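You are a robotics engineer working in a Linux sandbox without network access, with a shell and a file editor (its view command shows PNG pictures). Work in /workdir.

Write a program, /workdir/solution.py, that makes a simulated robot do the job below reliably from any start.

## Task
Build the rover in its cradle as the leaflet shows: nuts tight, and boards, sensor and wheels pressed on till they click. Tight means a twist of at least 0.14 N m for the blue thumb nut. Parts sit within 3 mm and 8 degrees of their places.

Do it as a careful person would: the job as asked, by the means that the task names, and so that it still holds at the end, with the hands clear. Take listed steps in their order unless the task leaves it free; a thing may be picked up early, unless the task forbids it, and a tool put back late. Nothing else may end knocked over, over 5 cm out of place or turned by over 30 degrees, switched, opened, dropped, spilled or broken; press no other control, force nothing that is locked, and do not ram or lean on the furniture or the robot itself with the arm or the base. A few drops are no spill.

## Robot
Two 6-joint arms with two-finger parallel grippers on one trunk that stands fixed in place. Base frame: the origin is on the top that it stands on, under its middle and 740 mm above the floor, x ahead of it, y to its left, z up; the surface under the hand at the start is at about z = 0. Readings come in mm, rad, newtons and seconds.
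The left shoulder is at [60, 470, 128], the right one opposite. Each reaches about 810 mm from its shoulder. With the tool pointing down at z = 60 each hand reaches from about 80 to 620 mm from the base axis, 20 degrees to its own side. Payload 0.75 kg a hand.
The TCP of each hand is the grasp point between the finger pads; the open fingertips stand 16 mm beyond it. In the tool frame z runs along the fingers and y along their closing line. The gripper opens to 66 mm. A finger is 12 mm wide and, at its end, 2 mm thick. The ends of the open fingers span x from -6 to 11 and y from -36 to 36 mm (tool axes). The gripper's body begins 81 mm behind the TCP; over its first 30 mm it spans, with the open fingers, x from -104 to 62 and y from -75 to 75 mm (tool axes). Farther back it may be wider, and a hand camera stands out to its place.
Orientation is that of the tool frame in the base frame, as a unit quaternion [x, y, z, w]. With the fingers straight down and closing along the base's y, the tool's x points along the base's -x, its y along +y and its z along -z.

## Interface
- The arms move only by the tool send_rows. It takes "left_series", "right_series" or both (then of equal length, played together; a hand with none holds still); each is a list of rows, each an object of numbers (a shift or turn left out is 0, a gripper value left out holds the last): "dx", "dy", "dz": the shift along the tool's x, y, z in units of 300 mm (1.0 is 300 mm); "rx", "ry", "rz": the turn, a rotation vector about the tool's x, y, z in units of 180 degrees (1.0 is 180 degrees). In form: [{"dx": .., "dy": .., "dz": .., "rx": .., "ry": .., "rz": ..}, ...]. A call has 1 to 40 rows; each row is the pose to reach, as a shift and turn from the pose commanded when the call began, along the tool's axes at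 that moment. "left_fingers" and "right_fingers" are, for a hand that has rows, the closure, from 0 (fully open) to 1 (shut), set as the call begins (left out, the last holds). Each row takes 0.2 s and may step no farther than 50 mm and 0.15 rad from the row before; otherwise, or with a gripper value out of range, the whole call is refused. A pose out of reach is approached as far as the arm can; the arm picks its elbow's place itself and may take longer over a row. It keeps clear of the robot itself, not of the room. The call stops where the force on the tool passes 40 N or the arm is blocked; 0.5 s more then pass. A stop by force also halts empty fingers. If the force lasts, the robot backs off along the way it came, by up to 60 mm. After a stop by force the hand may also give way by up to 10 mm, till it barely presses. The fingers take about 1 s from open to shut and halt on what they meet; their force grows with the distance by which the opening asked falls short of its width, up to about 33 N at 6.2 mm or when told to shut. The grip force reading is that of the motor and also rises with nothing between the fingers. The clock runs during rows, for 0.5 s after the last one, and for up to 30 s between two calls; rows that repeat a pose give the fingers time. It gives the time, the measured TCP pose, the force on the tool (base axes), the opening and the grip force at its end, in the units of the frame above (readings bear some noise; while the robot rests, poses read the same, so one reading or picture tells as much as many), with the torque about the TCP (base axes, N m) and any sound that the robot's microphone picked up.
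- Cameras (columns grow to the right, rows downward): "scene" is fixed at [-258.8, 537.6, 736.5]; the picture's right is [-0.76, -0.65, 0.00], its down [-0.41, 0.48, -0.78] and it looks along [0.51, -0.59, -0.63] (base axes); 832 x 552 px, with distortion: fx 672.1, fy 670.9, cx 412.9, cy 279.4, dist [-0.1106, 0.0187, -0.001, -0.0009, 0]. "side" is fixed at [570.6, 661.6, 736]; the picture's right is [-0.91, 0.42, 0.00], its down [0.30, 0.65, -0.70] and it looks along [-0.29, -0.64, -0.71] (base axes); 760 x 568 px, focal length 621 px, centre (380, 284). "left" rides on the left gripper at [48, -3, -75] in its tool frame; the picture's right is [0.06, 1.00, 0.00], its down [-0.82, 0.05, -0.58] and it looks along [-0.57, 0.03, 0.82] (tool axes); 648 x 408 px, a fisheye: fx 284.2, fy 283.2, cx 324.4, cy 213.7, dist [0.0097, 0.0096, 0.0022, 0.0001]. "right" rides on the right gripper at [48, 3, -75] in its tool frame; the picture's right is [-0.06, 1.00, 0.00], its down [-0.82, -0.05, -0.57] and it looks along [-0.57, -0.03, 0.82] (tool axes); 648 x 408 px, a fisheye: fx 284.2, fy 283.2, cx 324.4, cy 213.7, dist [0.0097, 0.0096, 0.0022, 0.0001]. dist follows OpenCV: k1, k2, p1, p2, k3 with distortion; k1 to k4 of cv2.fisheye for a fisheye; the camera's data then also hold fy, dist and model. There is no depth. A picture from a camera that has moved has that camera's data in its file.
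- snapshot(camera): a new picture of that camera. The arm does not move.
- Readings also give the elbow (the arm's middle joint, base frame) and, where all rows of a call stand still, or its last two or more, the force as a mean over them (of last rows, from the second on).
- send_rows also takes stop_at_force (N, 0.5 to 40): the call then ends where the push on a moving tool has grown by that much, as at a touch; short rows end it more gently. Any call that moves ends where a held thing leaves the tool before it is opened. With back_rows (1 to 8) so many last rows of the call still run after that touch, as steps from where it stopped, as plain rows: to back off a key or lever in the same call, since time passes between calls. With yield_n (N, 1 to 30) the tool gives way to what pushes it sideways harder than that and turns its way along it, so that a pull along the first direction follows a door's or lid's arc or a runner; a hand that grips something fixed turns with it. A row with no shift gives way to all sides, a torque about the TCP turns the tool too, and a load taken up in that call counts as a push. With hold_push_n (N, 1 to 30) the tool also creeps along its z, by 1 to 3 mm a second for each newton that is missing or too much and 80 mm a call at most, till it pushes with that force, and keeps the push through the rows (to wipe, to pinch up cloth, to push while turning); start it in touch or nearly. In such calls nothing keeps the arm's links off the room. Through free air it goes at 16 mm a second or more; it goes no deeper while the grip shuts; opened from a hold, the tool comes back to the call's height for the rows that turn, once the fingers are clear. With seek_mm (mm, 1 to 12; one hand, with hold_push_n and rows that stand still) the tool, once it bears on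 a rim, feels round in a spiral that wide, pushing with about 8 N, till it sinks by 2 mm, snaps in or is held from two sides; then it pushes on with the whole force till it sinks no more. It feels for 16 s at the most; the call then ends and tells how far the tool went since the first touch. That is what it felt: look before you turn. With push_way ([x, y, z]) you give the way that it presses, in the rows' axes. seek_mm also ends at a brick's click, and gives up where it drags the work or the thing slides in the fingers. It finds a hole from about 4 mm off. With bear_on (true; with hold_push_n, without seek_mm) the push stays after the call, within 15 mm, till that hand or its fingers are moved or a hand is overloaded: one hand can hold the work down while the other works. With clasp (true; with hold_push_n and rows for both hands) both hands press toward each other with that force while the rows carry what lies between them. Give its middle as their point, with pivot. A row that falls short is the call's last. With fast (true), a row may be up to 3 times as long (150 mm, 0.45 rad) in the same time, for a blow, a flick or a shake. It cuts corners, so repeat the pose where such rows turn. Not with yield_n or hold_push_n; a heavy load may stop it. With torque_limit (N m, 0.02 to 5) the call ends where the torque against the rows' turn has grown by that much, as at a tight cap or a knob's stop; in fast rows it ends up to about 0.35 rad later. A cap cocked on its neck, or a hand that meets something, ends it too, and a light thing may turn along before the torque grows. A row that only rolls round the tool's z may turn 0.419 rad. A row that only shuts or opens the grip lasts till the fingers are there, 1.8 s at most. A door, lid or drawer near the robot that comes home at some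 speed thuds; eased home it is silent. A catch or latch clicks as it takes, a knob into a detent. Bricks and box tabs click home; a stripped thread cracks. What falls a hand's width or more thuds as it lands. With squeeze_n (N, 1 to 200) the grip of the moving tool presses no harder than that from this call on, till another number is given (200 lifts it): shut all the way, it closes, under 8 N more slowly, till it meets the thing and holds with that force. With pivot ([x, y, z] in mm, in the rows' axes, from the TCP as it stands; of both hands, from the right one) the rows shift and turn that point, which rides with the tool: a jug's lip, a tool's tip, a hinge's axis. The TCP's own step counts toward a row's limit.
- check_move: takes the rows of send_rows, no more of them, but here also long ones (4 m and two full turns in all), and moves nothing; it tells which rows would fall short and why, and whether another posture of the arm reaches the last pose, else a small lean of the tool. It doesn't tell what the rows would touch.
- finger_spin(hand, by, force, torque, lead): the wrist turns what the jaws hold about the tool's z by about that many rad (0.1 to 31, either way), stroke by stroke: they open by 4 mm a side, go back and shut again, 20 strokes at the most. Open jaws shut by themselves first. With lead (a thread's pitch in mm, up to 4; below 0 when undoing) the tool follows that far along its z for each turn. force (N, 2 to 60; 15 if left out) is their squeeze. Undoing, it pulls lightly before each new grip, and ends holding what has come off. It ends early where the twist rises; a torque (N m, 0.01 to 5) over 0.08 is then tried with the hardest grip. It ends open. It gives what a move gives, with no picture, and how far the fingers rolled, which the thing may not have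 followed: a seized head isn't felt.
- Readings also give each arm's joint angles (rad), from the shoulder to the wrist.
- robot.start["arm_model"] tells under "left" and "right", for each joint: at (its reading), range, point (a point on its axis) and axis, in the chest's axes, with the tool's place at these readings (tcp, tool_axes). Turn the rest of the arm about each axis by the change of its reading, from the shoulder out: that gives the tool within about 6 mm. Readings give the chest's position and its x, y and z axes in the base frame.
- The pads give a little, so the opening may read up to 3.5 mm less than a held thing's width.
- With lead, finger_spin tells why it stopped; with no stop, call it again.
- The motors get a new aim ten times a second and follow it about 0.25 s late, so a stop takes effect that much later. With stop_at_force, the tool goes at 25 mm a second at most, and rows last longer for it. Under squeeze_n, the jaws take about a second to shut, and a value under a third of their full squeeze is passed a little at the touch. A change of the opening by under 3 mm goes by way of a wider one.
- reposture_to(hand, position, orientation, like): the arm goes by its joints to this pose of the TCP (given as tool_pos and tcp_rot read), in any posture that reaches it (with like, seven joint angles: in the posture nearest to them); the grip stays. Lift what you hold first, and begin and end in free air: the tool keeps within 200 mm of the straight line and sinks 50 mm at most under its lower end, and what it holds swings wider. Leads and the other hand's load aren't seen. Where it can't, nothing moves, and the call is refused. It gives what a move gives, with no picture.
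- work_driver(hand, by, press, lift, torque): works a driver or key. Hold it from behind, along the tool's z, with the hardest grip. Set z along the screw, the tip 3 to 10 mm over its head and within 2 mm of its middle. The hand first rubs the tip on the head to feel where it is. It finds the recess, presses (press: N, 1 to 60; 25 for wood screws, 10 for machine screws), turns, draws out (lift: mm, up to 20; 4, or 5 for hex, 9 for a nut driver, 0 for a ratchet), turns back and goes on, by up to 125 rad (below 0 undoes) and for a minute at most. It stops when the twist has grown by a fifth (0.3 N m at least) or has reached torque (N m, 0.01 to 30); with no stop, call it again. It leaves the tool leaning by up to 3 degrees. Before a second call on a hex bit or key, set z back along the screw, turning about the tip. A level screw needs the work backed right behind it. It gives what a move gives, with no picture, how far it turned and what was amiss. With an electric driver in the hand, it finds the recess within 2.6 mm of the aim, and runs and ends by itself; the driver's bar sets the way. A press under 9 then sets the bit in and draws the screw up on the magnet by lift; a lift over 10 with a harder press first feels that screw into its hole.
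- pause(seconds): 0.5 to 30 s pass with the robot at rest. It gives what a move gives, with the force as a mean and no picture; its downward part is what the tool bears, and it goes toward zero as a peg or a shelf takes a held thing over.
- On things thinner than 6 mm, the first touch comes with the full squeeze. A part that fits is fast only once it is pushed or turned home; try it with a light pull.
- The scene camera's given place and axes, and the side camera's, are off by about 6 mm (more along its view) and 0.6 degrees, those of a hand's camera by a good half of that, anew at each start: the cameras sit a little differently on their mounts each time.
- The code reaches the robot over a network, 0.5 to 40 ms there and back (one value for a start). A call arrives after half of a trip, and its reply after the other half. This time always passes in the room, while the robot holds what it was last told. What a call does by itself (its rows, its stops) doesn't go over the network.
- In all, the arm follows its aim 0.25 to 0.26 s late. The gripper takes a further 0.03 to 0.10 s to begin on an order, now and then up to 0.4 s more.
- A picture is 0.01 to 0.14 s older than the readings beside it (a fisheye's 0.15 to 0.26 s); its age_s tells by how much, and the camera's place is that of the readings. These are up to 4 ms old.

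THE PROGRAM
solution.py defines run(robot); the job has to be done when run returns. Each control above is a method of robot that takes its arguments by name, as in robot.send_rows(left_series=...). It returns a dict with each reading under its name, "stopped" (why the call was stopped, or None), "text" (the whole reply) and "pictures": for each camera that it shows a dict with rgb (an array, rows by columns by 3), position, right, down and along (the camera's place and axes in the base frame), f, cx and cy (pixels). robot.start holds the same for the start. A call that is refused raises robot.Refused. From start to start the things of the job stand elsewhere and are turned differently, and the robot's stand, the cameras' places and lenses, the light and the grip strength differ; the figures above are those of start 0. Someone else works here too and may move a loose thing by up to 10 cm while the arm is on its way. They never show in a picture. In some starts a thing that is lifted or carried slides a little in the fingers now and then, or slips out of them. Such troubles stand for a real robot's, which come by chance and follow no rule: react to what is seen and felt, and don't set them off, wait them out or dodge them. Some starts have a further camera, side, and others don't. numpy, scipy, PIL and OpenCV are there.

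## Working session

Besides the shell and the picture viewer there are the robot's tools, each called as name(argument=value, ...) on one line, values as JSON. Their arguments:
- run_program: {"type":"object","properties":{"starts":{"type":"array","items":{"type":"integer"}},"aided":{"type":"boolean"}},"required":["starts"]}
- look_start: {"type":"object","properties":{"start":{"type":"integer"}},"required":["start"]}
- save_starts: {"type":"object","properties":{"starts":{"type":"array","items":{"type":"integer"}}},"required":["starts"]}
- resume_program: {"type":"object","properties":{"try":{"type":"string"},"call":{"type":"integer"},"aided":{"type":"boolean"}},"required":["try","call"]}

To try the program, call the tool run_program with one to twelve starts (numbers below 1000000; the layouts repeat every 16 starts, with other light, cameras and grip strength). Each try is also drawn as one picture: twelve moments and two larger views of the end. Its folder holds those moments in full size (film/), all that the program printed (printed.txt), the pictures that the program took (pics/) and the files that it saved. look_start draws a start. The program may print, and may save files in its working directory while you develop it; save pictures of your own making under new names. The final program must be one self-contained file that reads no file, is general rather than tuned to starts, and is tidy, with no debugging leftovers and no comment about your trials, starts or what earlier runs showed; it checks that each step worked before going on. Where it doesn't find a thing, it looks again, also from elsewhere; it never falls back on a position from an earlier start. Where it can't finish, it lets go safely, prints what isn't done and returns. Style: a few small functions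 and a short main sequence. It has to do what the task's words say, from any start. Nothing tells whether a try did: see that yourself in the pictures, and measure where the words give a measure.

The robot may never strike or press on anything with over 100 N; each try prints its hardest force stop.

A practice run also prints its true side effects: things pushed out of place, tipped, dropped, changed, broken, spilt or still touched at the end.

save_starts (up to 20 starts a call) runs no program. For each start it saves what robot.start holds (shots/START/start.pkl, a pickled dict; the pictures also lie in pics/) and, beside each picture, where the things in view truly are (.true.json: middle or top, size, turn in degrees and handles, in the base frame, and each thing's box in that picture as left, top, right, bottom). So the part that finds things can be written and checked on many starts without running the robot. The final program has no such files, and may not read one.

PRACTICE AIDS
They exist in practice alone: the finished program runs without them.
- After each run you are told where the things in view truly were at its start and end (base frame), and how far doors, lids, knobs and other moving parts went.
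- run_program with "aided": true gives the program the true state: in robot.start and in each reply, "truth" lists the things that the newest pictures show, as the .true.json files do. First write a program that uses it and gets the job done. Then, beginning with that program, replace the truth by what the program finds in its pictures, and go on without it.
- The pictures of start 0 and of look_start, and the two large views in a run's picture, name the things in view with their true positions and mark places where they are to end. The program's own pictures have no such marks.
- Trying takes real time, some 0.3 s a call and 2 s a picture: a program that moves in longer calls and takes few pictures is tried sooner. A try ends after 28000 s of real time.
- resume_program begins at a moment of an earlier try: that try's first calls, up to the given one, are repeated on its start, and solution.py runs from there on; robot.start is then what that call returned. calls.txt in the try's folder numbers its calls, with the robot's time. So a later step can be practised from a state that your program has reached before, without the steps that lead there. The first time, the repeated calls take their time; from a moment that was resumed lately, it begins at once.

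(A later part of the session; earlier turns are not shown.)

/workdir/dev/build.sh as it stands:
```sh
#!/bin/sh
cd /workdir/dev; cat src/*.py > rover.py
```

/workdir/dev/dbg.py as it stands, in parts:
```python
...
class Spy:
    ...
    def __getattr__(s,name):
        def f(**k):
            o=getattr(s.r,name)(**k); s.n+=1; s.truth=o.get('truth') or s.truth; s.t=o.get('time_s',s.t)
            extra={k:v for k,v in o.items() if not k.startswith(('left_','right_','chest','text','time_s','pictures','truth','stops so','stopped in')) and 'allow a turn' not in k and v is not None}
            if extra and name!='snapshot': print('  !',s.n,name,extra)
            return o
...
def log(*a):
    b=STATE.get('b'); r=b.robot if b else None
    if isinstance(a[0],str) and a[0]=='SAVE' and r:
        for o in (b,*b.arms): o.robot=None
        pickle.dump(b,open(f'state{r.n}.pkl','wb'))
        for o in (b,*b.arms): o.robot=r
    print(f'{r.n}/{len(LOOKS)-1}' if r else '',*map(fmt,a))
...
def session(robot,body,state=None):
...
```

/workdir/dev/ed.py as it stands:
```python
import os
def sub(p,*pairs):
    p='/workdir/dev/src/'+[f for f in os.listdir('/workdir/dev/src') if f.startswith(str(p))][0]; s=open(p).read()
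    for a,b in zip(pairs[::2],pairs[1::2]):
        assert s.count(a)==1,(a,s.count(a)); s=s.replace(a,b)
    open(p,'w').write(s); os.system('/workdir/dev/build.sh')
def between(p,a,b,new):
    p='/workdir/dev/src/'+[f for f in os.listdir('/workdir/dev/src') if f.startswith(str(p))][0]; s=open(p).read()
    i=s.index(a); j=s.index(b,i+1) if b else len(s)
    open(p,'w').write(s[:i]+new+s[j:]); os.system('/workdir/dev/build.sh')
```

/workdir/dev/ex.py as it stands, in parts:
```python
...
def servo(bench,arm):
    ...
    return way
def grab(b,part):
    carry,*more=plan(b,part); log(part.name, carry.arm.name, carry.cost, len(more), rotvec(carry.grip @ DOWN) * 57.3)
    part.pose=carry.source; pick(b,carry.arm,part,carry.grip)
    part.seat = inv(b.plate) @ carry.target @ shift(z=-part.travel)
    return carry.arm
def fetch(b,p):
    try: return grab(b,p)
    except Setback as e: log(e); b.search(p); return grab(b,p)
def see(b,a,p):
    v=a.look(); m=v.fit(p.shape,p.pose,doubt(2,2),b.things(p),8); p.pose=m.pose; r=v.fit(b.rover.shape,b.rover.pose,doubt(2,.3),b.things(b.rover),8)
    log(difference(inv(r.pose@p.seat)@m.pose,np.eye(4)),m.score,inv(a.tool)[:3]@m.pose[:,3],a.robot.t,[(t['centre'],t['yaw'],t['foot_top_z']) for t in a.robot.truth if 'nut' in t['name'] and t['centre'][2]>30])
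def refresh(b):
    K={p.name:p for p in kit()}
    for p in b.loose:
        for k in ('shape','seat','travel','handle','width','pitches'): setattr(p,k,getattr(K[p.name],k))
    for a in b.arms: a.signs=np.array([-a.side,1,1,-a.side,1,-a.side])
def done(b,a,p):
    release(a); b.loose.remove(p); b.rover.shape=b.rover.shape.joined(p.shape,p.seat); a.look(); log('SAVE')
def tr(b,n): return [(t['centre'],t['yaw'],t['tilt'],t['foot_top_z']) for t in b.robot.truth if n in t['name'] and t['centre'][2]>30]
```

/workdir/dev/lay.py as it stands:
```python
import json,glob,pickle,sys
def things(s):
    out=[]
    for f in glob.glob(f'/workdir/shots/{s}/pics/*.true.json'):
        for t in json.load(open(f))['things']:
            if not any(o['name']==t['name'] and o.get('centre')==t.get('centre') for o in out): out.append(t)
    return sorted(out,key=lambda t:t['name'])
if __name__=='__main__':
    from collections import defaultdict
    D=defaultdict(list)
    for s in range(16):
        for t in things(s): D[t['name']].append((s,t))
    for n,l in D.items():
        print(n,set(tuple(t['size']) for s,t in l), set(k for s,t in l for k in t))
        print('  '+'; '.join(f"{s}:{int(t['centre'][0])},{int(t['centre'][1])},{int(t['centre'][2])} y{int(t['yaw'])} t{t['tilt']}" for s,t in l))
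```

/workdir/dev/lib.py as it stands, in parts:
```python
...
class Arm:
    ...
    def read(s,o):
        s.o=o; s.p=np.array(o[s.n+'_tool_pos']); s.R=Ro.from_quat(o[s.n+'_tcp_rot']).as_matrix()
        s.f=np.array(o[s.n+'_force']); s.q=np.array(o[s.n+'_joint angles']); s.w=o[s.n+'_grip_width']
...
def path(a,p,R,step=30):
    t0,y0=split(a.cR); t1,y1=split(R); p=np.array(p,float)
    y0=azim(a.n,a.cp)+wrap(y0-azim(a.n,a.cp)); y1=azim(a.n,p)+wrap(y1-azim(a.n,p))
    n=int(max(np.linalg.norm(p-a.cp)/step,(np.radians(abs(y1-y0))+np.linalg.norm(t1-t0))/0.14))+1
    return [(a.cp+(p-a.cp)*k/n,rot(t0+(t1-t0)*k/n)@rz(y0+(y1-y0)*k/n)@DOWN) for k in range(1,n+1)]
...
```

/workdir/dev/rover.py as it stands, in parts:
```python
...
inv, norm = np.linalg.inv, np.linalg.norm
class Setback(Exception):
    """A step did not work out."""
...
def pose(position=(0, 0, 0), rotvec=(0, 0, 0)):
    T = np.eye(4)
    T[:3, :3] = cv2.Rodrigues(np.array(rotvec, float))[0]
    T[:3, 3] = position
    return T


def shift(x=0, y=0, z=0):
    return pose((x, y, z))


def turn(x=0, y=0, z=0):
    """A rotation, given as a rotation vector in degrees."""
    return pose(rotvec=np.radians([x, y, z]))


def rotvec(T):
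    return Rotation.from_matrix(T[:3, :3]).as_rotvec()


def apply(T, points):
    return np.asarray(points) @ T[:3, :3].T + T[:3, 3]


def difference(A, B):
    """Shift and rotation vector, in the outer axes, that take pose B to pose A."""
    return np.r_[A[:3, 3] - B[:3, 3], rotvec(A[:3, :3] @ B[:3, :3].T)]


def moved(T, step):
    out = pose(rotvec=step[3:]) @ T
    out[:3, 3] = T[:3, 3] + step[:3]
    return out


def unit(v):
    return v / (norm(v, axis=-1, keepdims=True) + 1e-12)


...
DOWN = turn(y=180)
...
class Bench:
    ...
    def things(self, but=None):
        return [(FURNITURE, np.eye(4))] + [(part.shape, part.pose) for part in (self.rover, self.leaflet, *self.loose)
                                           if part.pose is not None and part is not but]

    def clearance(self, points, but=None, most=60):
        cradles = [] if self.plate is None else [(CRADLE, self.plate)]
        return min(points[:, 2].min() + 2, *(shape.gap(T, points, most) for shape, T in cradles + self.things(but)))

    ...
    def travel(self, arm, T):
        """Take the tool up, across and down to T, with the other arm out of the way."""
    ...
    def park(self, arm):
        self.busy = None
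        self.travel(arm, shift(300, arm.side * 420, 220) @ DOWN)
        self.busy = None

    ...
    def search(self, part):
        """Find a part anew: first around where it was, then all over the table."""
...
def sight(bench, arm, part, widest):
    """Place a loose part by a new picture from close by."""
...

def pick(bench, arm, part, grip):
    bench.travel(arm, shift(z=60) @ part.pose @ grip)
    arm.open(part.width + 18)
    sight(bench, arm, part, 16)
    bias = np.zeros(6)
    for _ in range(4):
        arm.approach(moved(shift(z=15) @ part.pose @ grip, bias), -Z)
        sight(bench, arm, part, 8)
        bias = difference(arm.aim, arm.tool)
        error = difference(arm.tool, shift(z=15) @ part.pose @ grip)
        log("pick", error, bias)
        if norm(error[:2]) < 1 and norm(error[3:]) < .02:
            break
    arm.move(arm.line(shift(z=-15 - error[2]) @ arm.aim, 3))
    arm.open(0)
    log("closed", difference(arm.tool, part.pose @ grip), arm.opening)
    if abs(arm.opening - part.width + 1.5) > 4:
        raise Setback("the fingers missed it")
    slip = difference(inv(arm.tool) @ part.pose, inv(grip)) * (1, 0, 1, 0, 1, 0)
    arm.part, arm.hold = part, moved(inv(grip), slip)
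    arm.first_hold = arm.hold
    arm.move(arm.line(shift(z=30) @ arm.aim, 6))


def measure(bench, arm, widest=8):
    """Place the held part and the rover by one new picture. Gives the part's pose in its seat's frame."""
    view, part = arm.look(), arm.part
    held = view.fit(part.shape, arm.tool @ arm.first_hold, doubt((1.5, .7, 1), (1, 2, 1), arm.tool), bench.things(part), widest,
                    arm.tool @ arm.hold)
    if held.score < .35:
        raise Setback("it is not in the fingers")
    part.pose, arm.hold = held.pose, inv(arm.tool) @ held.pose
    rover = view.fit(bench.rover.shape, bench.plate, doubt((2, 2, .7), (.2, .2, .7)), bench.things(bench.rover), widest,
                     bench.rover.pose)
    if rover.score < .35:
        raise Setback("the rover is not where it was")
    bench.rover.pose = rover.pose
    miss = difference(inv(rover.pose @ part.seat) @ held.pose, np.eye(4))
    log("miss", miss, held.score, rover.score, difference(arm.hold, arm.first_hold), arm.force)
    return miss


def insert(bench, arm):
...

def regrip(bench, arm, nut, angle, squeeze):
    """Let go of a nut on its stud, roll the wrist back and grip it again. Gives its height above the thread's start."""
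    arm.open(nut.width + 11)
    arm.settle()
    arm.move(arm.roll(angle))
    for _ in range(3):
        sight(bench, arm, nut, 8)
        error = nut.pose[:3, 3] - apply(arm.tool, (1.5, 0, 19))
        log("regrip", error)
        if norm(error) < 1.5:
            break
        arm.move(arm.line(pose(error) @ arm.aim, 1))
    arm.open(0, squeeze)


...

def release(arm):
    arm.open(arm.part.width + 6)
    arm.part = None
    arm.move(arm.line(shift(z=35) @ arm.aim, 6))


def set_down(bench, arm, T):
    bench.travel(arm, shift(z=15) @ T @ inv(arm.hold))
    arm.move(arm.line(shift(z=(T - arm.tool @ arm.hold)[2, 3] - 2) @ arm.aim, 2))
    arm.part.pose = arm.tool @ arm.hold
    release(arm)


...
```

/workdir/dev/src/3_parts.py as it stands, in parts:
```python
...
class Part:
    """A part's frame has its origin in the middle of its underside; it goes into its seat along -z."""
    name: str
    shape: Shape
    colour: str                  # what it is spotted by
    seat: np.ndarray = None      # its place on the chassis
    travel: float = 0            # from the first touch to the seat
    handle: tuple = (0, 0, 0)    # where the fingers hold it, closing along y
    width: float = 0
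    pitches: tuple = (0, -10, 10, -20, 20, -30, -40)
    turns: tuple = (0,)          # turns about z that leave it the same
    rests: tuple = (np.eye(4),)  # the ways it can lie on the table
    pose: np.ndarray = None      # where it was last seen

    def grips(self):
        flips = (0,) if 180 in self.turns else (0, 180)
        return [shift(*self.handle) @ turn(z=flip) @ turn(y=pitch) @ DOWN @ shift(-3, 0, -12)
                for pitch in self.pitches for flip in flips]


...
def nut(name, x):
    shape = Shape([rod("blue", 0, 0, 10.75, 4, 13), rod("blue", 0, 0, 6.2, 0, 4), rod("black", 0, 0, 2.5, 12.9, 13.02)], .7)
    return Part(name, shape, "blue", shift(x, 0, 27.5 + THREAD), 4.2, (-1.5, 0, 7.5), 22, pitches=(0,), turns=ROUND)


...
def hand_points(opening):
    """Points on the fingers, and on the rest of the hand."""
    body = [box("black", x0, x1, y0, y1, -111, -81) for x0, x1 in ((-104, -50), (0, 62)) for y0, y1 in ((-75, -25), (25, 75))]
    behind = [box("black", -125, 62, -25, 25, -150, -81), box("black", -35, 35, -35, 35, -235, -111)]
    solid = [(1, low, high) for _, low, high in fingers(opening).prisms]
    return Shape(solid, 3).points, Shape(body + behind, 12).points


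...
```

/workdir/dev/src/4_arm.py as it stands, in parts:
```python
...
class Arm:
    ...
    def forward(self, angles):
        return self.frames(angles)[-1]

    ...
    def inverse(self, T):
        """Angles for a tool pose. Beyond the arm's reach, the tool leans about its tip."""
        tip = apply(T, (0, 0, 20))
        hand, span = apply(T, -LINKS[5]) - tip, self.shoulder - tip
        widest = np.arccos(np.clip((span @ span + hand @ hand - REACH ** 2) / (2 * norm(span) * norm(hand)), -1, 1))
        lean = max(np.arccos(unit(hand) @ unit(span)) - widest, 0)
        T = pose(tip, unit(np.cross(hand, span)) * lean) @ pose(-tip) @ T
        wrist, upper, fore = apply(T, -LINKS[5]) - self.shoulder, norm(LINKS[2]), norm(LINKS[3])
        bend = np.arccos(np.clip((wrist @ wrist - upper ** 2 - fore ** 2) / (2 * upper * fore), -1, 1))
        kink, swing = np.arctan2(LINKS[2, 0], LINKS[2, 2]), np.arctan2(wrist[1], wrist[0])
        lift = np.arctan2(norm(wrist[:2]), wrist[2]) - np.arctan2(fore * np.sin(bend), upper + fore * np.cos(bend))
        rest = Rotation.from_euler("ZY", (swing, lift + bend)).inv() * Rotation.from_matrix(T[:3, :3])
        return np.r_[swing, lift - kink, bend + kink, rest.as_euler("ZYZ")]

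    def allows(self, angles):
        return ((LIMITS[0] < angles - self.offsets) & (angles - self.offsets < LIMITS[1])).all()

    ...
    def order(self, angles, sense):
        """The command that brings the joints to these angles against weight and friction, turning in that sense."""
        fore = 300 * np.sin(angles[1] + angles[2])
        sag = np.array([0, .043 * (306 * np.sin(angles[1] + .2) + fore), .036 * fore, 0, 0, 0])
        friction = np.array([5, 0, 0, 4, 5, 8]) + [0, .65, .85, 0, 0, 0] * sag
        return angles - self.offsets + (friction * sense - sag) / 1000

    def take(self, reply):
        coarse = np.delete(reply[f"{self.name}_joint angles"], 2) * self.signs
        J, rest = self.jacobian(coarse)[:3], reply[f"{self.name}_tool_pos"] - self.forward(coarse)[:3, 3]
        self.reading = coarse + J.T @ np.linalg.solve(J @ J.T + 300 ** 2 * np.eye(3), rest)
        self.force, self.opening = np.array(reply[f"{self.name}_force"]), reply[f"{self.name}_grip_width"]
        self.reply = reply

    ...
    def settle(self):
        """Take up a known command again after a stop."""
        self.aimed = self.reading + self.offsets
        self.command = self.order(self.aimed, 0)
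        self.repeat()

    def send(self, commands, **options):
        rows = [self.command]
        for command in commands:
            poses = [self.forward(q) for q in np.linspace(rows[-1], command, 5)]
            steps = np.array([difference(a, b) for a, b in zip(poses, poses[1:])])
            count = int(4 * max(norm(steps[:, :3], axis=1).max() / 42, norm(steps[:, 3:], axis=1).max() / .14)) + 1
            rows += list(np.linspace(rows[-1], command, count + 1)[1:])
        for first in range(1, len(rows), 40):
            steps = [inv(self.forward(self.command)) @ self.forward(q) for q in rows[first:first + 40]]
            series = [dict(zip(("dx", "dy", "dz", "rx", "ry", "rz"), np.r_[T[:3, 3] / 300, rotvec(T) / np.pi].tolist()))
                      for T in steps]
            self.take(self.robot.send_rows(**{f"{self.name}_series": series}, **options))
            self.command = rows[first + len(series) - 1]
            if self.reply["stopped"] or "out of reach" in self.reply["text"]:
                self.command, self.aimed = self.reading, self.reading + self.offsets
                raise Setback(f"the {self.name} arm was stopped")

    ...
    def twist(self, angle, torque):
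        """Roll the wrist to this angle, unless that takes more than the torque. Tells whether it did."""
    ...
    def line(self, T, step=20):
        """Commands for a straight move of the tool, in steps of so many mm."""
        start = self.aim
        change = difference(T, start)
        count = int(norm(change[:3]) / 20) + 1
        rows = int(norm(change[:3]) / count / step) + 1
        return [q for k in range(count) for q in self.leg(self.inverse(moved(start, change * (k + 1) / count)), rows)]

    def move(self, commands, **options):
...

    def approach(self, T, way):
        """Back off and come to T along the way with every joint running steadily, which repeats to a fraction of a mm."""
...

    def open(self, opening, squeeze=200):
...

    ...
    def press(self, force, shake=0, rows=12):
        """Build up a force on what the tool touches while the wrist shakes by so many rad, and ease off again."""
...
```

resume_program(try="018_start3", call=254, aided=true)

```text
start 3: the program ran to its end; ended at 879 s after 171 calls; force stops 0; side effects: none; picture: runs/024_start3/film.png
truly, at the start (base frame, mm): gear motor middle [236.0, 207.0, 11.0], turned -150.0 degrees; spacer sleeve middle [113.0, -226.0, 11.0], turned -28.0 degrees; gear motor middle [86.0, -98.0, 11.0], turned 31.0 degrees; spacer sleeve middle [302.0, -129.0, 11.0], turned -116.0 degrees; battery pack middle [397.0, 116.0, 9.0], turned -107.0 degrees; rover deck middle [400.0, 319.0, 19.0], turned -81.0 degrees; rover wheel middle [340.0, 185.0, 27.0], turned 0.0 degrees; blue thumb nut middle [26.0, -352.0, 7.0], turned 151.0 degrees; rover wheel middle [340.0, -205.0, 27.0], turned 0.0 degrees; blue thumb nut middle [184.0, -248.0, 7.0], turned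 -61.0 degrees; rover controller board middle [180.0, -145.0, 5.0], turned -158.0 degrees; motor shield middle [280.0, -371.0, 10.0], turned -132.0 degrees; distance sensor middle [379.0, -301.0, 14.0], turned 35.0 degrees; rover chassis middle [289.0, -10.0, 45.0], turned -90.0 degrees; rover leaflet middle [602.0, 6.0, 133.0], turned -91.0 degrees
truly, at the end (base frame, mm): gear motor middle [328.0, 39.0, 45.0], turned 179.0 degrees; gear motor middle [327.0, -61.0, 45.0], turned 7.0 degrees; battery pack middle [300.0, -11.0, 43.0], turned -91.0 degrees; rover deck middle [299.0, -11.0, 63.0], turned -91.0 degrees; rover wheel middle [340.0, 185.0, 27.0], turned 0.0 degrees; blue thumb nut middle [26.0, -352.0, 7.0], turned 151.0 degrees; rover wheel middle [340.0, -205.0, 27.0], turned 0.0 degrees; blue thumb nut middle [242.0, -10.0, 68.0], turned 144.0 degrees; rover controller board middle [180.0, -145.0, 5.0], turned -158.0 degrees; motor shield middle [280.0, -371.0, 10.0], turned -132.0 degrees; distance sensor middle [379.0, -301.0, 14.0], turned 35.0 degrees; rover chassis middle [289.0, -10.0, 45.0], turned -91.0 degrees
/workdir/dev/rover.py:874: UserWarning: Gimbal lock detected. Setting third angle to zero since it is not possible to uniquely determine all angles.
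  costs = [[awkwardness(bench, arm, part, like @ grip) for like in likes] for arm, grip in product(bench.arms, part.grips())]
```

```bash
cd /workdir; cat runs/024_start3/log.txt | grep -v pick
```

```text
254/-1 front nut right 12.27 0 [0.0 -0.0 0.0]
260/1 it is not where it was
264/3 front nut right 11.46 0 [0.0 -0.0 0.0]
275/7 closed [-0.7 0.7 0.7 0.1 0.1 0.5] 20.70
278/8 miss [1.1 -0.4 21.0 -0.2 -0.0 0.5] 0.88 0.83 [-0.6 -0.1 0.2 0.4 0.5 -0.1] [-0.5 -3.0 -0.1]
280/9 miss [1.7 -0.1 9.8 0.2 0.2 0.0] 0.92 0.82 [-0.7 -0.1 0.2 0.2 0.8 -0.1] [1.3 0.8 2.1]
282/10 miss [-0.9 -0.2 5.6 -0.1 -0.2 0.0] 0.90 0.84 [-0.8 -0.1 0.4 0.3 0.5 -0.2] [1.4 1.1 1.0]
284/11 miss [-0.2 -0.8 5.6 -0.3 0.1 -0.1] 0.93 0.83 [-0.7 -0.1 0.3 0.4 0.5 -0.2] [1.1 -0.4 1.0]
286/12 miss [0.4 0.1 5.8 0.3 -0.1 -0.2] 0.90 0.84 [-0.7 -0.1 0.3 0.2 0.2 -0.1] [2.0 2.1 2.3]
287/12 dipped
288/13 miss [0.0 -0.1 1.9 -0.3 -0.4 -0.1] 0.95 0.83 [-0.8 -0.1 0.3 0.3 0.0 -0.2] [0.1 -3.4 0.0]
290/13 pressed
291/14 miss [0.2 -0.2 -1.2 -0.4 -0.4 -0.5] 0.89 0.82 [-0.8 -0.1 0.2 0.1 -0.2 -0.2] [0.3 0.3 1.3]
295/15 regrip [-2.8 0.3 -0.0]
297/16 regrip [-1.0 -1.6 0.9]
299/17 regrip [-0.2 0.0 -0.4]
306/18 regrip [-1.5 0.8 -1.7]
308/19 regrip [0.4 -0.5 0.6]
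315/20 regrip [-1.2 0.6 1.0]
317/21 regrip [-0.8 0.1 0.1]
324/22 regrip [-1.0 -0.5 -2.2]
326/23 regrip [-0.7 0.1 1.3]
333/24 regrip [-0.6 -0.3 2.3]
335/25 regrip [-0.8 -0.9 -1.3]
337/26 regrip [0.2 2.2 0.3]
345/27 regrip [-1.6 -0.3 -2.4]
347/28 regrip [-1.0 -0.2 0.9]
354/29 regrip [-2.0 -0.2 1.5]
356/30 regrip [-0.1 1.2 -0.0]
363/31 regrip [-1.7 2.9 -2.2]
365/32 regrip [-0.7 0.2 -0.1]
372/33 regrip [1.2 -5.0 -3.8]
374/34 regrip [-0.3 -1.6 0.8]
376/35 regrip [0.3 0.5 0.5]
  ! 378 send_rows {'stopped': 'stopped in row 6 (right hand): the torque grew by the amount asked; the commanded pose is now the measured one'}
382/36 regrip [3.8 1.8 -0.6]
384/37 regrip [1.5 1.5 -0.1]
386/38 regrip [-0.1 0.6 -0.3]
  ! 388 send_rows {'stopped': 'stopped in row 18 (right hand): the torque grew by the amount asked; the commanded pose is now the measured one'}
393/39 SAVE
393/39 [([242.0, -10.0, 68.0], 144.0, 0, [61.0, 74.0])]
393/39 rear nut right 19.90 0 [0.0 -0.0 0.0]
  ! 394 send_rows {'right hand out of reach, approached as far as the arm can': "row 19 (row 19: the arm would meet the robot's body; short by 13.0 mm and 0.0 rad)"}
394/39 the right arm was stopped
423/53 rear nut right 17.69 0 [0.0 -0.0 0.0]
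  ! 425 send_rows {'right hand out of reach, approached as far as the arm can': "row 20 (row 20: the arm would meet the robot's body; short by 12.0 mm and 0.0 rad)"}
Traceback (most recent call last):
  File "/workdir/dev/rover.py", line 765, in travel
    arm.move(arm.line(rise) + [q for angles in routes[np.argmax(rooms)][1:] for q in arm.leg(angles, pace)] +
    ~~~~~~~~^^^^^^^^^^^^^^^^^^^^^^^^^^^^^^^^^^^^^^^^^^^^^^^^^^^^^^^^^^^^^^^^^^^^^^^^^^^^^^^^^^^^^^^^^^^^^^^^^
  File "/workdir/dev/rover.py", line 648, in move
    self.send(commands + self.leg(self.aimed, 2), **options)
    ~~~~~~~~~^^^^^^^^^^^^^^^^^^^^^^^^^^^^^^^^^^^^^^^^^^^^^^^
  File "/workdir/dev/rover.py", line 618, in send
    raise Setback(f"the {self.name} arm was stopped")
rover.Setback: the right arm was stopped

During handling of the above exception, another exception occurred:

Traceback (most recent call last):
  File "/workdir/dev/rover.py", line 765, in travel
    arm.move(arm.line(rise) + [q for angles in routes[np.argmax(rooms)][1:] for q in arm.leg(angles, pace)] +
    ~~~~~~~~^^^^^^^^^^^^^^^^^^^^^^^^^^^^^^^^^^^^^^^^^^^^^^^^^^^^^^^^^^^^^^^^^^^^^^^^^^^^^^^^^^^^^^^^^^^^^^^^^
  File "/workdir/dev/rover.py", line 648, in move
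    self.send(commands + self.leg(self.aimed, 2), **options)
    ~~~~~~~~~^^^^^^^^^^^^^^^^^^^^^^^^^^^^^^^^^^^^^^^^^^^^^^^
  File "/workdir/dev/rover.py", line 618, in send
    raise Setback(f"the {self.name} arm was stopped")
rover.Setback: the right arm was stopped
real 337 cpu 8
```

```bash
cd /workdir; cat > solution.py <<'E'
import sys; sys.path.insert(0,'/workdir/dev')
from ex import *
def chk(a,qs):
    steps=[inv(a.forward(a.command))@a.forward(q) for q in qs]
    return a.robot.check_move(**{a.name+'_series':[dict(zip(("dx","dy","dz","rx","ry","rz"),np.r_[T[:3,3]/300,rotvec(T)/np.pi].tolist())) for T in steps]})
def body(b):
    a=b.arms[0]; b.park(a); first=True
    for az,z,pitch,roll in [(100,z,p,r) for z in (15,80,140) for p in (0,15) for r in (0,90,160)]+[(0,15,0,160),(50,15,0,160),(100,15,30,0),(100,15,30,160)]:
        Q=[a.inverse(pose(a.shoulder*(1,1,0))@turn(z=az)@shift(r,0,z)@turn(y=pitch)@turn(z=roll)@DOWN) for r in range(260,60,-10)]
        o=chk(a,list(np.linspace(a.command,Q[0],11)[1:-1])+Q)
        t=o['text']; print(az,z,pitch,roll,t[:600 if first else 170].replace('\n','|'),Q[14]); first=False
def run(robot): session(robot,body,('024_start3',393))
E
```

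```text
(no output)
```

resume_program(try="024_start3", call=393)

```text
start 3: the program ran to its end; ended at 805 s after 23 calls; force stops 0; side effects: none; picture: runs/025_start3/film.png
truly, at the start (base frame, mm): gear motor middle [236.0, 207.0, 11.0], turned -150.0 degrees; spacer sleeve middle [113.0, -226.0, 11.0], turned -28.0 degrees; gear motor middle [86.0, -98.0, 11.0], turned 31.0 degrees; spacer sleeve middle [302.0, -129.0, 11.0], turned -116.0 degrees; battery pack middle [397.0, 116.0, 9.0], turned -107.0 degrees; rover deck middle [400.0, 319.0, 19.0], turned -81.0 degrees; rover wheel middle [340.0, 185.0, 27.0], turned 0.0 degrees; blue thumb nut middle [26.0, -352.0, 7.0], turned 151.0 degrees; rover wheel middle [340.0, -205.0, 27.0], turned 0.0 degrees; blue thumb nut middle [184.0, -248.0, 7.0], turned -61.0 degrees; rover controller board middle [180.0, -145.0, 5.0], turned -158.0 degrees; motor shield middle [280.0, -371.0, 10.0], turned -132.0 degrees; distance sensor middle [379.0, -301.0, 14.0], turned 35.0 degrees; rover chassis middle [289.0, -10.0, 45.0], turned -90.0 degrees; rover leaflet middle [602.0, 6.0, 133.0], turned -91.0 degrees
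truly, at the end (base frame, mm): gear motor middle [328.0, 39.0, 45.0], turned 179.0 degrees; gear motor middle [327.0, -61.0, 45.0], turned 7.0 degrees; spacer sleeve middle [242.0, -10.0, 45.0], turned -115.0 degrees; battery pack middle [300.0, -11.0, 43.0], turned -91.0 degrees; rover deck middle [299.0, -11.0, 63.0], turned -91.0 degrees; rover wheel middle [340.0, 185.0, 27.0], turned 0.0 degrees; blue thumb nut middle [26.0, -352.0, 7.0], turned 151.0 degrees; rover wheel middle [340.0, -205.0, 27.0], turned 0.0 degrees; blue thumb nut middle [242.0, -10.0, 68.0], turned 144.0 degrees; rover controller board middle [180.0, -145.0, 5.0], turned -158.0 degrees; motor shield middle [280.0, -371.0, 10.0], turned -132.0 degrees; distance sensor middle [379.0, -301.0, 14.0], turned 35.0 degrees; rover chassis middle [289.0, -10.0, 45.0], turned -91.0 degrees
```

```bash
cd /workdir; cat runs/025_start3/log.txt
```

```text
  ! 395 check_move {'right hand would fall short': "row 20, 21, 22, 23, 24, 25, 26, 27, 28, 29 (row 20: the arm would meet the robot's body; short by 7.0 mm and 0.0 rad; no clear posture reaches the last pose from here)"}
100 15 0 0 right hand would fall short: row 20, 21, 22, 23, 24, 25, 26, 27, 28, 29 (row 20: the arm would meet the robot's body; short by 7.0 mm and 0.0 rad; no clear posture reaches the last pose from here) [ 1.75 -0.54  2.84  0.    0.83  0.  ]
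  ! 396 check_move {'right hand would fall short': 'row 10, 11, 12, 13, 14, 15, 16, 17, 18, 19, 20, 21, 22, 23, 24, 25, 26, 27, 28, 29 (row 10: joint 6 at its end (1 is at the shoulder); short by 13.0 mm and 1.623 rad; no clear posture reaches the last pose from here)'}
100 15 0 90 right hand would fall short: row 10, 11, 12, 13, 14, 15, 16, 17, 18, 19, 20, 21, 22, 23, 24, 25, 26, 27, 28, 29 (row 10: joint 6 at its end (1 is at the shoulder); short  [ 1.75 -0.54  2.84  0.    0.83 -1.57]
  ! 397 check_move {'right hand would fall short': 'row 7, 8, 9, 10, 11, 12, 13, 14, 15, 16, 17, 18, 19, 20, 21, 22, 23, 24, 25, 26, 27, 28, 29 (row 7: joint 6 at its end (1 is at the shoulder); short by 11.0 mm and 1.309 rad; no clear posture reaches the last pose from here)'}
100 15 0 160 right hand would fall short: row 7, 8, 9, 10, 11, 12, 13, 14, 15, 16, 17, 18, 19, 20, 21, 22, 23, 24, 25, 26, 27, 28, 29 (row 7: joint 6 at its end (1 is at the shoulder) [ 1.75 -0.54  2.84  0.    0.83 -2.79]
  ! 398 check_move {'right hand would fall short': "row 24, 25, 26, 27, 28, 29 (row 24: the arm would meet the robot's body; short by 8.0 mm and 0.0 rad; no clear posture reaches the last pose from here)"}
100 15 15 0 right hand would fall short: row 24, 25, 26, 27, 28, 29 (row 24: the arm would meet the robot's body; short by 8.0 mm and 0.0 rad; no clear posture reaches the last pose  [ 1.75 -0.28  2.7   0.    0.99  0.  ]
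  ! 399 check_move {'right hand would fall short': 'row 10, 11, 12, 13, 14, 15, 16, 17, 18, 19, 20, 21, 22, 23, 24, 25, 26, 27, 28, 29 (row 10: joint 6 at its end (1 is at the shoulder); short by 16.0 mm and 1.798 rad; no clear posture reaches the last pose from here)'}
100 15 15 90 right hand would fall short: row 10, 11, 12, 13, 14, 15, 16, 17, 18, 19, 20, 21, 22, 23, 24, 25, 26, 27, 28, 29 (row 10: joint 6 at its end (1 is at the shoulder); short  [ 1.75 -0.28  2.7   0.    0.99 -1.57]
  ! 400 check_move {'right hand would fall short': 'row 7, 8, 9, 10, 11, 12, 13, 14, 15, 16, 17, 18, 19, 20, 21, 22, 23, 24, 25, 26, 27, 28, 29 (row 7: joint 6 at its end (1 is at the shoulder); short by 13.0 mm and 1.396 rad; no clear posture reaches the last pose from here)'}
100 15 15 160 right hand would fall short: row 7, 8, 9, 10, 11, 12, 13, 14, 15, 16, 17, 18, 19, 20, 21, 22, 23, 24, 25, 26, 27, 28, 29 (row 7: joint 6 at its end (1 is at the shoulder) [ 1.75 -0.28  2.7   0.    0.99 -2.79]
  ! 401 check_move {'right hand would fall short': "row 24, 25, 26, 27, 28, 29 (row 24: the arm would meet the robot's body; short by 8.0 mm and 0.0 rad; no clear posture reaches the last pose from here)"}
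100 80 0 0 right hand would fall short: row 24, 25, 26, 27, 28, 29 (row 24: the arm would meet the robot's body; short by 8.0 mm and 0.0 rad; no clear posture reaches the last pose  [ 1.75 -0.74  2.69  0.    1.2   0.  ]
  ! 402 check_move {'right hand would fall short': 'row 10, 11, 12, 13, 14, 15, 16, 17, 18, 19, 20, 21, 22, 23, 24, 25, 26, 27, 28, 29 (row 10: joint 6 at its end (1 is at the shoulder); short by 13.0 mm and 1.623 rad; no clear posture reaches the last pose from here)'}
100 80 0 90 right hand would fall short: row 10, 11, 12, 13, 14, 15, 16, 17, 18, 19, 20, 21, 22, 23, 24, 25, 26, 27, 28, 29 (row 10: joint 6 at its end (1 is at the shoulder); short  [ 1.75 -0.74  2.69  0.    1.2  -1.57]
  ! 403 check_move {'right hand would fall short': 'row 7, 8, 9, 10, 11, 12, 13, 14, 15, 16, 17, 18, 19, 20, 21, 22, 23, 24, 25, 26, 27, 28, 29 (row 7: joint 6 at its end (1 is at the shoulder); short by 10.0 mm and 1.309 rad; no clear posture reaches the last pose from here)'}
100 80 0 160 right hand would fall short: row 7, 8, 9, 10, 11, 12, 13, 14, 15, 16, 17, 18, 19, 20, 21, 22, 23, 24, 25, 26, 27, 28, 29 (row 7: joint 6 at its end (1 is at the shoulder) [ 1.75 -0.74  2.69  0.    1.2  -2.79]
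  ! 404 check_move {'right hand would fall short': "row 24, 25, 26, 27, 28, 29 (row 24: the arm would meet the robot's body; short by 8.0 mm and 0.0 rad; no clear posture reaches the last pose from here)"}
100 80 15 0 right hand would fall short: row 24, 25, 26, 27, 28, 29 (row 24: the arm would meet the robot's body; short by 8.0 mm and 0.0 rad; no clear posture reaches the last pose  [ 1.75 -0.49  2.58  0.    1.32  0.  ]
  ! 405 check_move {'right hand would fall short': 'row 10, 11, 12, 13, 14, 15, 16, 17, 18, 19, 20, 21, 22, 23, 24, 25, 26, 27, 28, 29 (row 10: joint 6 at its end (1 is at the shoulder); short by 14.0 mm and 1.763 rad; no clear posture reaches the last pose from here)'}
100 80 15 90 right hand would fall short: row 10, 11, 12, 13, 14, 15, 16, 17, 18, 19, 20, 21, 22, 23, 24, 25, 26, 27, 28, 29 (row 10: joint 6 at its end (1 is at the shoulder); short  [ 1.75 -0.49  2.58  0.    1.32 -1.57]
  ! 406 check_move {'right hand would fall short': 'row 7, 8, 9, 10, 11, 12, 13, 14, 15, 16, 17, 18, 19, 20, 21, 22, 23, 24, 25, 26, 27, 28, 29 (row 7: joint 6 at its end (1 is at the shoulder); short by 12.0 mm and 1.379 rad; no clear posture reaches the last pose from here)'}
100 80 15 160 right hand would fall short: row 7, 8, 9, 10, 11, 12, 13, 14, 15, 16, 17, 18, 19, 20, 21, 22, 23, 24, 25, 26, 27, 28, 29 (row 7: joint 6 at its end (1 is at the shoulder) [ 1.75 -0.49  2.58  0.    1.32 -2.79]
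  ! 407 check_move {'every row is in reach': ''}
100 140 0 0 every row is in reach [ 1.75 -0.82  2.51  0.    1.45  0.  ]
  ! 408 check_move {'right hand would fall short': 'row 10, 11, 12, 13, 14, 15, 16, 17, 18, 19, 20, 21, 22, 23, 24, 25, 26, 27, 28, 29 (row 10: joint 6 at its end (1 is at the shoulder); short by 12.0 mm and 1.623 rad; another posture of the arm reaches the last pose)'}
100 140 0 90 right hand would fall short: row 10, 11, 12, 13, 14, 15, 16, 17, 18, 19, 20, 21, 22, 23, 24, 25, 26, 27, 28, 29 (row 10: joint 6 at its end (1 is at the shoulder); short  [ 1.75 -0.82  2.51  0.    1.45 -1.57]
  ! 409 check_move {'right hand would fall short': 'row 7, 8, 9, 10, 11, 12, 13, 14, 15, 16, 17, 18, 19, 20, 21, 22, 23, 24, 25, 26, 27, 28, 29 (row 7: joint 6 at its end (1 is at the shoulder); short by 10.0 mm and 1.309 rad; another posture of the arm reaches the last pose)'}
100 140 0 160 right hand would fall short: row 7, 8, 9, 10, 11, 12, 13, 14, 15, 16, 17, 18, 19, 20, 21, 22, 23, 24, 25, 26, 27, 28, 29 (row 7: joint 6 at its end (1 is at the shoulder) [ 1.75 -0.82  2.51  0.    1.45 -2.79]
  ! 410 check_move {'every row is in reach': ''}
100 140 15 0 every row is in reach [ 1.75 -0.59  2.42  0.    1.57  0.  ]
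  ! 411 check_move {'right hand would fall short': 'row 10, 11, 12, 13, 14, 15, 16, 17, 18, 19, 20, 21, 22, 23, 24, 25, 26, 27, 28, 29 (row 10: joint 6 at its end (1 is at the shoulder); short by 13.0 mm and 1.745 rad; another posture of the arm reaches the last pose)'}
100 140 15 90 right hand would fall short: row 10, 11, 12, 13, 14, 15, 16, 17, 18, 19, 20, 21, 22, 23, 24, 25, 26, 27, 28, 29 (row 10: joint 6 at its end (1 is at the shoulder); short  [ 1.75 -0.59  2.42  0.    1.57 -1.57]
  ! 412 check_move {'right hand would fall short': 'row 7, 8, 9, 10, 11, 12, 13, 14, 15, 16, 17, 18, 19, 20, 21, 22, 23, 24, 25, 26, 27, 28, 29 (row 7: joint 6 at its end (1 is at the shoulder); short by 11.0 mm and 1.379 rad; another posture of the arm reaches the last pose)'}
100 140 15 160 right hand would fall short: row 7, 8, 9, 10, 11, 12, 13, 14, 15, 16, 17, 18, 19, 20, 21, 22, 23, 24, 25, 26, 27, 28, 29 (row 7: joint 6 at its end (1 is at the shoulder) [ 1.75 -0.59  2.42  0.    1.57 -2.79]
  ! 413 check_move {'right hand would fall short': "row 20, 21, 22, 23, 24, 25, 26, 27, 28, 29 (row 20: the arm would meet the robot's body; short by 4.0 mm and 0.0 rad; no clear posture reaches the last pose from here)"}
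0 15 0 160 right hand would fall short: row 20, 21, 22, 23, 24, 25, 26, 27, 28, 29 (row 20: the arm would meet the robot's body; short by 4.0 mm and 0.0 rad; no clear posture reache [ 0.   -0.54  2.84  0.    0.83 -2.79]
  ! 414 check_move {'right hand would fall short': 'row 9, 10, 11, 12, 13, 14, 15, 16, 17, 18, 19, 20, 21, 22, 23, 24, 25, 26, 27, 28, 29 (row 9: joint 6 at its end (1 is at the shoulder); short by 5.0 mm and 0.698 rad; no clear posture reaches the last pose from here)'}
50 15 0 160 right hand would fall short: row 9, 10, 11, 12, 13, 14, 15, 16, 17, 18, 19, 20, 21, 22, 23, 24, 25, 26, 27, 28, 29 (row 9: joint 6 at its end (1 is at the shoulder); shor [ 0.87 -0.54  2.84  0.    0.83 -2.79]
  ! 415 check_move {'right hand would fall short': "row 25, 26, 27, 28, 29 (row 25: the arm would meet the robot's body; short by 10.0 mm and 0.0 rad; no clear posture reaches the last pose from here)"}
100 15 30 0 right hand would fall short: row 25, 26, 27, 28, 29 (row 25: the arm would meet the robot's body; short by 10.0 mm and 0.0 rad; no clear posture reaches the last pose fro [ 1.75 -0.05  2.57  0.    1.15  0.  ]
  ! 416 check_move {'right hand would fall short': 'row 7, 8, 9, 10, 11, 12, 13, 14, 15, 16, 17, 18, 19, 20, 21, 22, 23, 24, 25, 26, 27, 28, 29 (row 7: joint 6 at its end (1 is at the shoulder); short by 13.0 mm and 1.466 rad; no clear posture reaches the last pose from here)'}
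100 15 30 160 right hand would fall short: row 7, 8, 9, 10, 11, 12, 13, 14, 15, 16, 17, 18, 19, 20, 21, 22, 23, 24, 25, 26, 27, 28, 29 (row 7: joint 6 at its end (1 is at the shoulder) [ 1.75 -0.05  2.57  0.    1.15 -2.79]
real 7 cpu 1
```

```bash
cd /workdir; sed -i "s/if extra and name!='snapshot'/if extra and name not in('snapshot','check_move')/" dev/dbg.py; cat > solution.py <<'E'
import sys; sys.path.insert(0,'/workdir/dev')
from ex import *
import re
def chk(a,qs):
    steps=[inv(a.forward(a.command))@a.forward(q) for q in qs]
    return a.robot.check_move(**{a.name+'_series':[dict(zip(("dx","dy","dz","rx","ry","rz"),np.r_[T[:3,3]/300,rotvec(T)/np.pi].tolist())) for T in steps]})
def rmin(a,az,z,pitch,roll):
    Q=[a.inverse(pose(a.shoulder*(1,1,0))@turn(z=az)@shift(r,0,z)@turn(y=pitch)@turn(z=roll)@DOWN) for r in range(260,40,-10)]
    t=chk(a,list(np.linspace(a.command,Q[0],11)[1:-1])+Q)['text']; m=re.search(r'\(row (\d+): ([^;]*); short by ([\d.]+)',t)
    return '-' if not m else f"{260-10*(int(m[1])-10)+float(m[3]):.0f}{'' if 'body' in m[2] else m[2][:12]}"
def body(b):
    a=b.arms[0]; b.travel(a,pose(a.shoulder*(1,1,0))@turn(z=60)@shift(260,0,150)@DOWN)
    for w in (66,10):
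        a.open(w); print('open',w)
        for pitch in (-20,0,10,20,30,40,50): print('pitch',pitch,[rmin(a,106,15,pitch,r) for r in (0,-30,-60,-90,-120,-160)])
    print('z',[rmin(a,106,z,0,0) for z in range(-10,160,15)])
    print('z20',[rmin(a,106,z,20,0) for z in range(-10,160,15)])
    print('z40',[rmin(a,106,z,40,0) for z in range(-10,160,15)])
    print('az',[rmin(a,az,15,20,0) for az in range(0,140,15)])
def run(robot): session(robot,body,('024_start3',393))
E
```

```text
(no output)
```

resume_program(try="024_start3", call=393)

```text
start 3: the program ran to its end; ended at 811 s after 133 calls; force stops 0; side effects: none; picture: runs/026_start3/film.png
truly, at the start (base frame, mm): gear motor middle [236.0, 207.0, 11.0], turned -150.0 degrees; spacer sleeve middle [113.0, -226.0, 11.0], turned -28.0 degrees; gear motor middle [86.0, -98.0, 11.0], turned 31.0 degrees; spacer sleeve middle [302.0, -129.0, 11.0], turned -116.0 degrees; battery pack middle [397.0, 116.0, 9.0], turned -107.0 degrees; rover deck middle [400.0, 319.0, 19.0], turned -81.0 degrees; rover wheel middle [340.0, 185.0, 27.0], turned 0.0 degrees; blue thumb nut middle [26.0, -352.0, 7.0], turned 151.0 degrees; rover wheel middle [340.0, -205.0, 27.0], turned 0.0 degrees; blue thumb nut middle [184.0, -248.0, 7.0], turned -61.0 degrees; rover controller board middle [180.0, -145.0, 5.0], turned -158.0 degrees; motor shield middle [280.0, -371.0, 10.0], turned -132.0 degrees; distance sensor middle [379.0, -301.0, 14.0], turned 35.0 degrees; rover chassis middle [289.0, -10.0, 45.0], turned -90.0 degrees; rover leaflet middle [602.0, 6.0, 133.0], turned -91.0 degrees
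truly, at the end (base frame, mm): gear motor middle [328.0, 39.0, 45.0], turned 179.0 degrees; gear motor middle [327.0, -61.0, 45.0], turned 7.0 degrees; spacer sleeve middle [242.0, -10.0, 45.0], turned -115.0 degrees; battery pack middle [300.0, -11.0, 43.0], turned -91.0 degrees; rover deck middle [299.0, -11.0, 63.0], turned -91.0 degrees; rover wheel middle [340.0, 185.0, 27.0], turned 0.0 degrees; blue thumb nut middle [26.0, -352.0, 7.0], turned 151.0 degrees; rover wheel middle [340.0, -205.0, 27.0], turned 0.0 degrees; blue thumb nut middle [242.0, -10.0, 68.0], turned 144.0 degrees; rover controller board middle [180.0, -145.0, 5.0], turned -158.0 degrees; motor shield middle [280.0, -371.0, 10.0], turned -132.0 degrees; distance sensor middle [379.0, -301.0, 14.0], turned 35.0 degrees; rover chassis middle [289.0, -10.0, 45.0], turned -91.0 degrees
```

```bash
cd /workdir; cat runs/026_start3/log.txt | tr -d "',"
```

```text
open 66
pitch -20 [201 193 210 219 219 256]
pitch 0 [169 163 180 189 185 160]
pitch 10 [125 145 170 165 170 141]
pitch 20 [117 135 159 156 160 130]
pitch 30 [115 132 150 151 150 126]
pitch 40 [113 130 148 150 146 124]
pitch 50 [288 284 148 148 145 121]
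open 10
pitch -20 [201 193 210 219 219 256]
pitch 0 [169 163 180 189 185 160]
pitch 10 [134 142 146 137 145 140]
pitch 20 [124 133 137 130 136 130]
pitch 30 [121 127 130 125 129 125]
pitch 40 [119 124 127 122 125 121]
pitch 50 [288 284 124 120 123 119]
z [178 176 142 142 135 132 129 125 76 71 - -]
z20 [144 124 125 128 130 130 131 131 81 74 - -]
z40 [287 273 121 129 133 133 133 133 83 70 - -]
az [121 125 126 126 124 117 121 124 125 158]
real 30 cpu 3
```

```bash
cd /workdir/dev
cat > src/6_plan.py <<'E'
# ---------------------------------------------------------------- planning

@dataclass
class Hold:
    """An arm's grip (the tool's pose in the part's frame) on a part that has a certain pose."""
    arm: Arm
    grip: np.ndarray
    pose: np.ndarray
    cost: float


def total(holds):
    return sum(hold.cost for hold in holds)


def awkwardness(bench, arm, part, T):
    """How unwelcome it is to hold the part with the tool at T."""
    angles = arm.inverse(T)
    lean = np.degrees(norm(difference(arm.forward(angles), T)[3:]))
    slant = np.degrees(np.arccos(np.clip(-T[2, 2], -1, 1)))
    if not arm.allows(angles) or lean > 3 or slant > 52:
        return np.inf
    tips, body = hand_points(min(round(part.width) + 10, 66))
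    near = bench.clearance(apply(T, tips), part, 12)
    far = min(bench.clearance(apply(shift(z=lift) @ T, body), part, 40) for lift in (0, 60, 120))
    if near < -1 or far < 5:
        return np.inf
    return (slant / 12) ** 2 + 2 * lean + 30 / (near + 2) + 80 / far + .5 / angles[2] + (angles[5] / 2.8) ** 8


def holds(bench, part, T):
    """For each arm and grip, the holds at all poses of the part that are like T."""
    likes = [T @ turn(z=angle) for angle in part.turns]
    return [[Hold(arm, grip, like, awkwardness(bench, arm, part, like @ grip)) for like in likes]
            for arm, grip in product(bench.arms, part.grips())]


def carry(sources, targets):
    """The best pair of holds that share arm and grip."""
    return min(([min(group, key=lambda hold: hold.cost) for group in pair] for pair in zip(sources, targets)), key=total)


def free_spots(bench, part):
    """Places on the table with room for the part, nearest to both arms first."""
    size = norm(part.shape.points[:, :2], axis=1).max()
    spots = [(x, y) for x in range(100, 420, 40) for y in range(-220, 221, 40)
             if bench.clearance(np.c_[arc(x, y, size), np.full(24, 20)], part) > 20
             and all(norm(T[:2, 3] - (x, y)) > size + 45 for _, T in bench.things(part))]
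    return sorted(spots, key=lambda spot: max(norm(arm.shoulder[:2] - spot) for arm in bench.arms))


def plan(bench, part):
    """The holds that bring the part to its seat: two, or four by way of a free place."""
    sources, targets = holds(bench, part, part.pose), holds(bench, part, bench.plate @ part.seat @ shift(z=part.travel))
    stops = []
    while True:
        if not stops and total(carry(sources, targets)) > 35:
            stops = [holds(bench, part, shift(*spot) @ turn(z=yaw) @ part.rests[0])
                     for spot, yaw in product(free_spots(bench, part)[:5], range(0, 360 // len(part.turns), 45))]
        route = min([carry(sources, targets)] + [carry(sources, stop) + carry(stop, targets) for stop in stops], key=total)
        if np.isinf(total(route)):
            raise Setback("no arm can bring it to its place")
        barred = [hold for hold in route if not hold.arm.may_reach(hold.pose @ hold.grip)]
        if not barred:
            return route
        for hold in barred:
            hold.cost = np.inf


E
python3 - <<'E'
from ed import *
sub(3,'pitches: tuple = (0, -10, 10, -20, 20, -30, -40)','pitches: tuple = range(-40, 31, 10)',' pitches=(0,),','')
sub(4,'''            steps = [inv(self.forward(self.command)) @ self.forward(q) for q in rows[first:first + 40]]
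            series = [dict(zip(("dx", "dy", "dz", "rx", "ry", "rz"), np.r_[T[:3, 3] / 300, rotvec(T) / np.pi].tolist()))
                      for T in steps]
            self.take(self.robot.send_rows(**{f"{self.name}_series": series}, **options))
            self.command = rows[first + len(series) - 1]
''','''            self.take(self.robot.send_rows(**self.series(rows[first:first + 40]), **options))
            self.command = rows[first:first + 40][-1]
''','''    def send(self''','''    def series(self, commands):
        steps = [inv(self.forward(self.command)) @ self.forward(q) for q in commands]
        rows = [np.r_[T[:3, 3] / 300, rotvec(T) / np.pi].tolist() for T in steps]
        return {f"{self.name}_series": [dict(zip(("dx", "dy", "dz", "rx", "ry", "rz"), row)) for row in rows]}

    def may_reach(self, T):
        """Whether the robot lets the tool go to T, and a little nearer to its own foot."""
        nearer = pose(4 * unit(self.shoulder * (1, 1, 0) - T[:3, 3])) @ shift(z=-3) @ T
        return "no clear posture" not in self.robot.check_move(**self.series([self.order(self.inverse(nearer), 0)]))["text"]

    def send(self''',
'''        rest = Rotation.from_euler("ZY", (swing, lift + bend)).inv() * Rotation.from_matrix(T[:3, :3])
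        return np.r_[swing, lift - kink, bend + kink, rest.as_euler("ZYZ")]''',
'''        R = pose(rotvec=(0, -lift - bend, 0)) @ pose(rotvec=(0, 0, -swing)) @ T
        return np.array([swing, lift - kink, bend + kink, np.arctan2(R[1, 2], R[0, 2]), np.arctan2(norm(R[:2, 2]), R[2, 2]),
                         np.arctan2(R[2, 1], -R[2, 0])])''')
between(7,'def pick(','def measure(','''def straddle(bench, arm, part, grip):
    """Line the open fingers up over the part by sight, and lower them around it."""
    bias = np.zeros(6)
    for _ in range(4):
        arm.approach(moved(shift(z=15) @ part.pose @ grip, bias), -Z)
        sight(bench, arm, part, 8)
        bias += (difference(arm.aim, arm.tool) - bias) * .7
        error = difference(arm.tool, shift(z=15) @ part.pose @ grip)
        log("pick", error, bias)
        if norm(error[:2]) < 1.3 and norm(error[3:]) < .03:
            break
    arm.move(arm.line(shift(z=-15 - error[2]) @ arm.aim, 3))


def pick(bench, arm, part, grip):
    bench.travel(arm, shift(z=60) @ part.pose @ grip)
    arm.open(part.width + 18)
    sight(bench, arm, part, 16)
    straddle(bench, arm, part, grip)
    arm.open(0)
    log("closed", difference(arm.tool, part.pose @ grip), arm.opening)
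    if abs(arm.opening - part.width + 1.5) > 4:
        raise Setback("the fingers missed it")
    slip = difference(inv(arm.tool) @ part.pose, inv(grip)) * (1, 0, 1, 0, 1, 0)
    arm.part, arm.hold = part, moved(inv(grip), slip)
    arm.first_hold = arm.hold
    arm.move(arm.line(shift(z=30) @ arm.aim, 6))


''')
between(7,'def regrip(','def release(','''def stroke(bench, arm, nut, angle, squeeze, torque):
    """Take a new grip on a nut on its stud and turn it by the angle. Tells whether the torque was reached first."""
    grip = shift(z=19) @ DOWN @ shift(-1.5)
    arm.move(arm.roll(-angle / 2))
    sight(bench, arm, nut, 8)
    nut.pose = pose(nut.pose[:3, 3], (0, 0, np.arctan2(-arm.aim[1, 0], -arm.aim[0, 0])))
    error = difference(arm.tool, nut.pose @ grip)
    log("regrip", error, nut.pose[:3, 3])
    if norm(error[:3]) > 2.2 or norm(error[3:]) > .06:
        straddle(bench, arm, nut, grip)
    arm.open(0, squeeze)
    reached = arm.twist(angle / 2, torque)
    arm.open(nut.width + 11)
    if reached:
        arm.settle()
    return reached


def tighten(bench, arm):
    nut = arm.part
    arm.open(nut.width + 11)
    if not any(stroke(bench, arm, nut, 5.4, 20, .12) for _ in range(12)):
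        raise Setback("it does not run down")
    if not any(stroke(bench, arm, nut, 1.2, 200, torque) for torque in (.28, .24, .2)):
        raise Setback("it does not come tight")
    nut.seat = nut.seat @ shift(z=-THREAD)


''')
s=open('ex.py').read()
i=s.index('def grab'); j=s.index('def fetch')
open('ex.py','w').write(s[:i]+'''def grab(b,part):
    while True:
        if b.busy: b.park(b.busy)
        s,t,*more=plan(b,part); log(part.name, s.arm.name, s.cost,t.cost, len(more), rotvec(s.grip @ DOWN) * 57.3)
        part.pose=s.pose; pick(b,s.arm,part,s.grip)
        if not more: break
        set_down(b,s.arm,t.pose)
    part.seat = inv(b.plate) @ t.pose @ shift(z=-part.travel)
    return s.arm
'''+s[j:])
E
cat > ../solution.py <<'E'
import sys; sys.path.insert(0,'/workdir/dev')
from ex import *
def body(b):
    refresh(b)
    for p in b.loose[:1]:
        a=fetch(b,p); insert(b,a); tighten(b,a); done(b,a,p); log(tr(b,'nut'))
    for p in b.loose[:3]:
        a=fetch(b,p); log('SAVE'); way=servo(b,a); log(tr(b,p.name))
        for f in (5,10,15,20,25):
            a.press(f*way,.012); measure(b,a); log(f,tr(b,p.name))
        done(b,a,p)
def run(robot): session(robot,body,('024_start3',393))
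E
```

```text
(no output)
```

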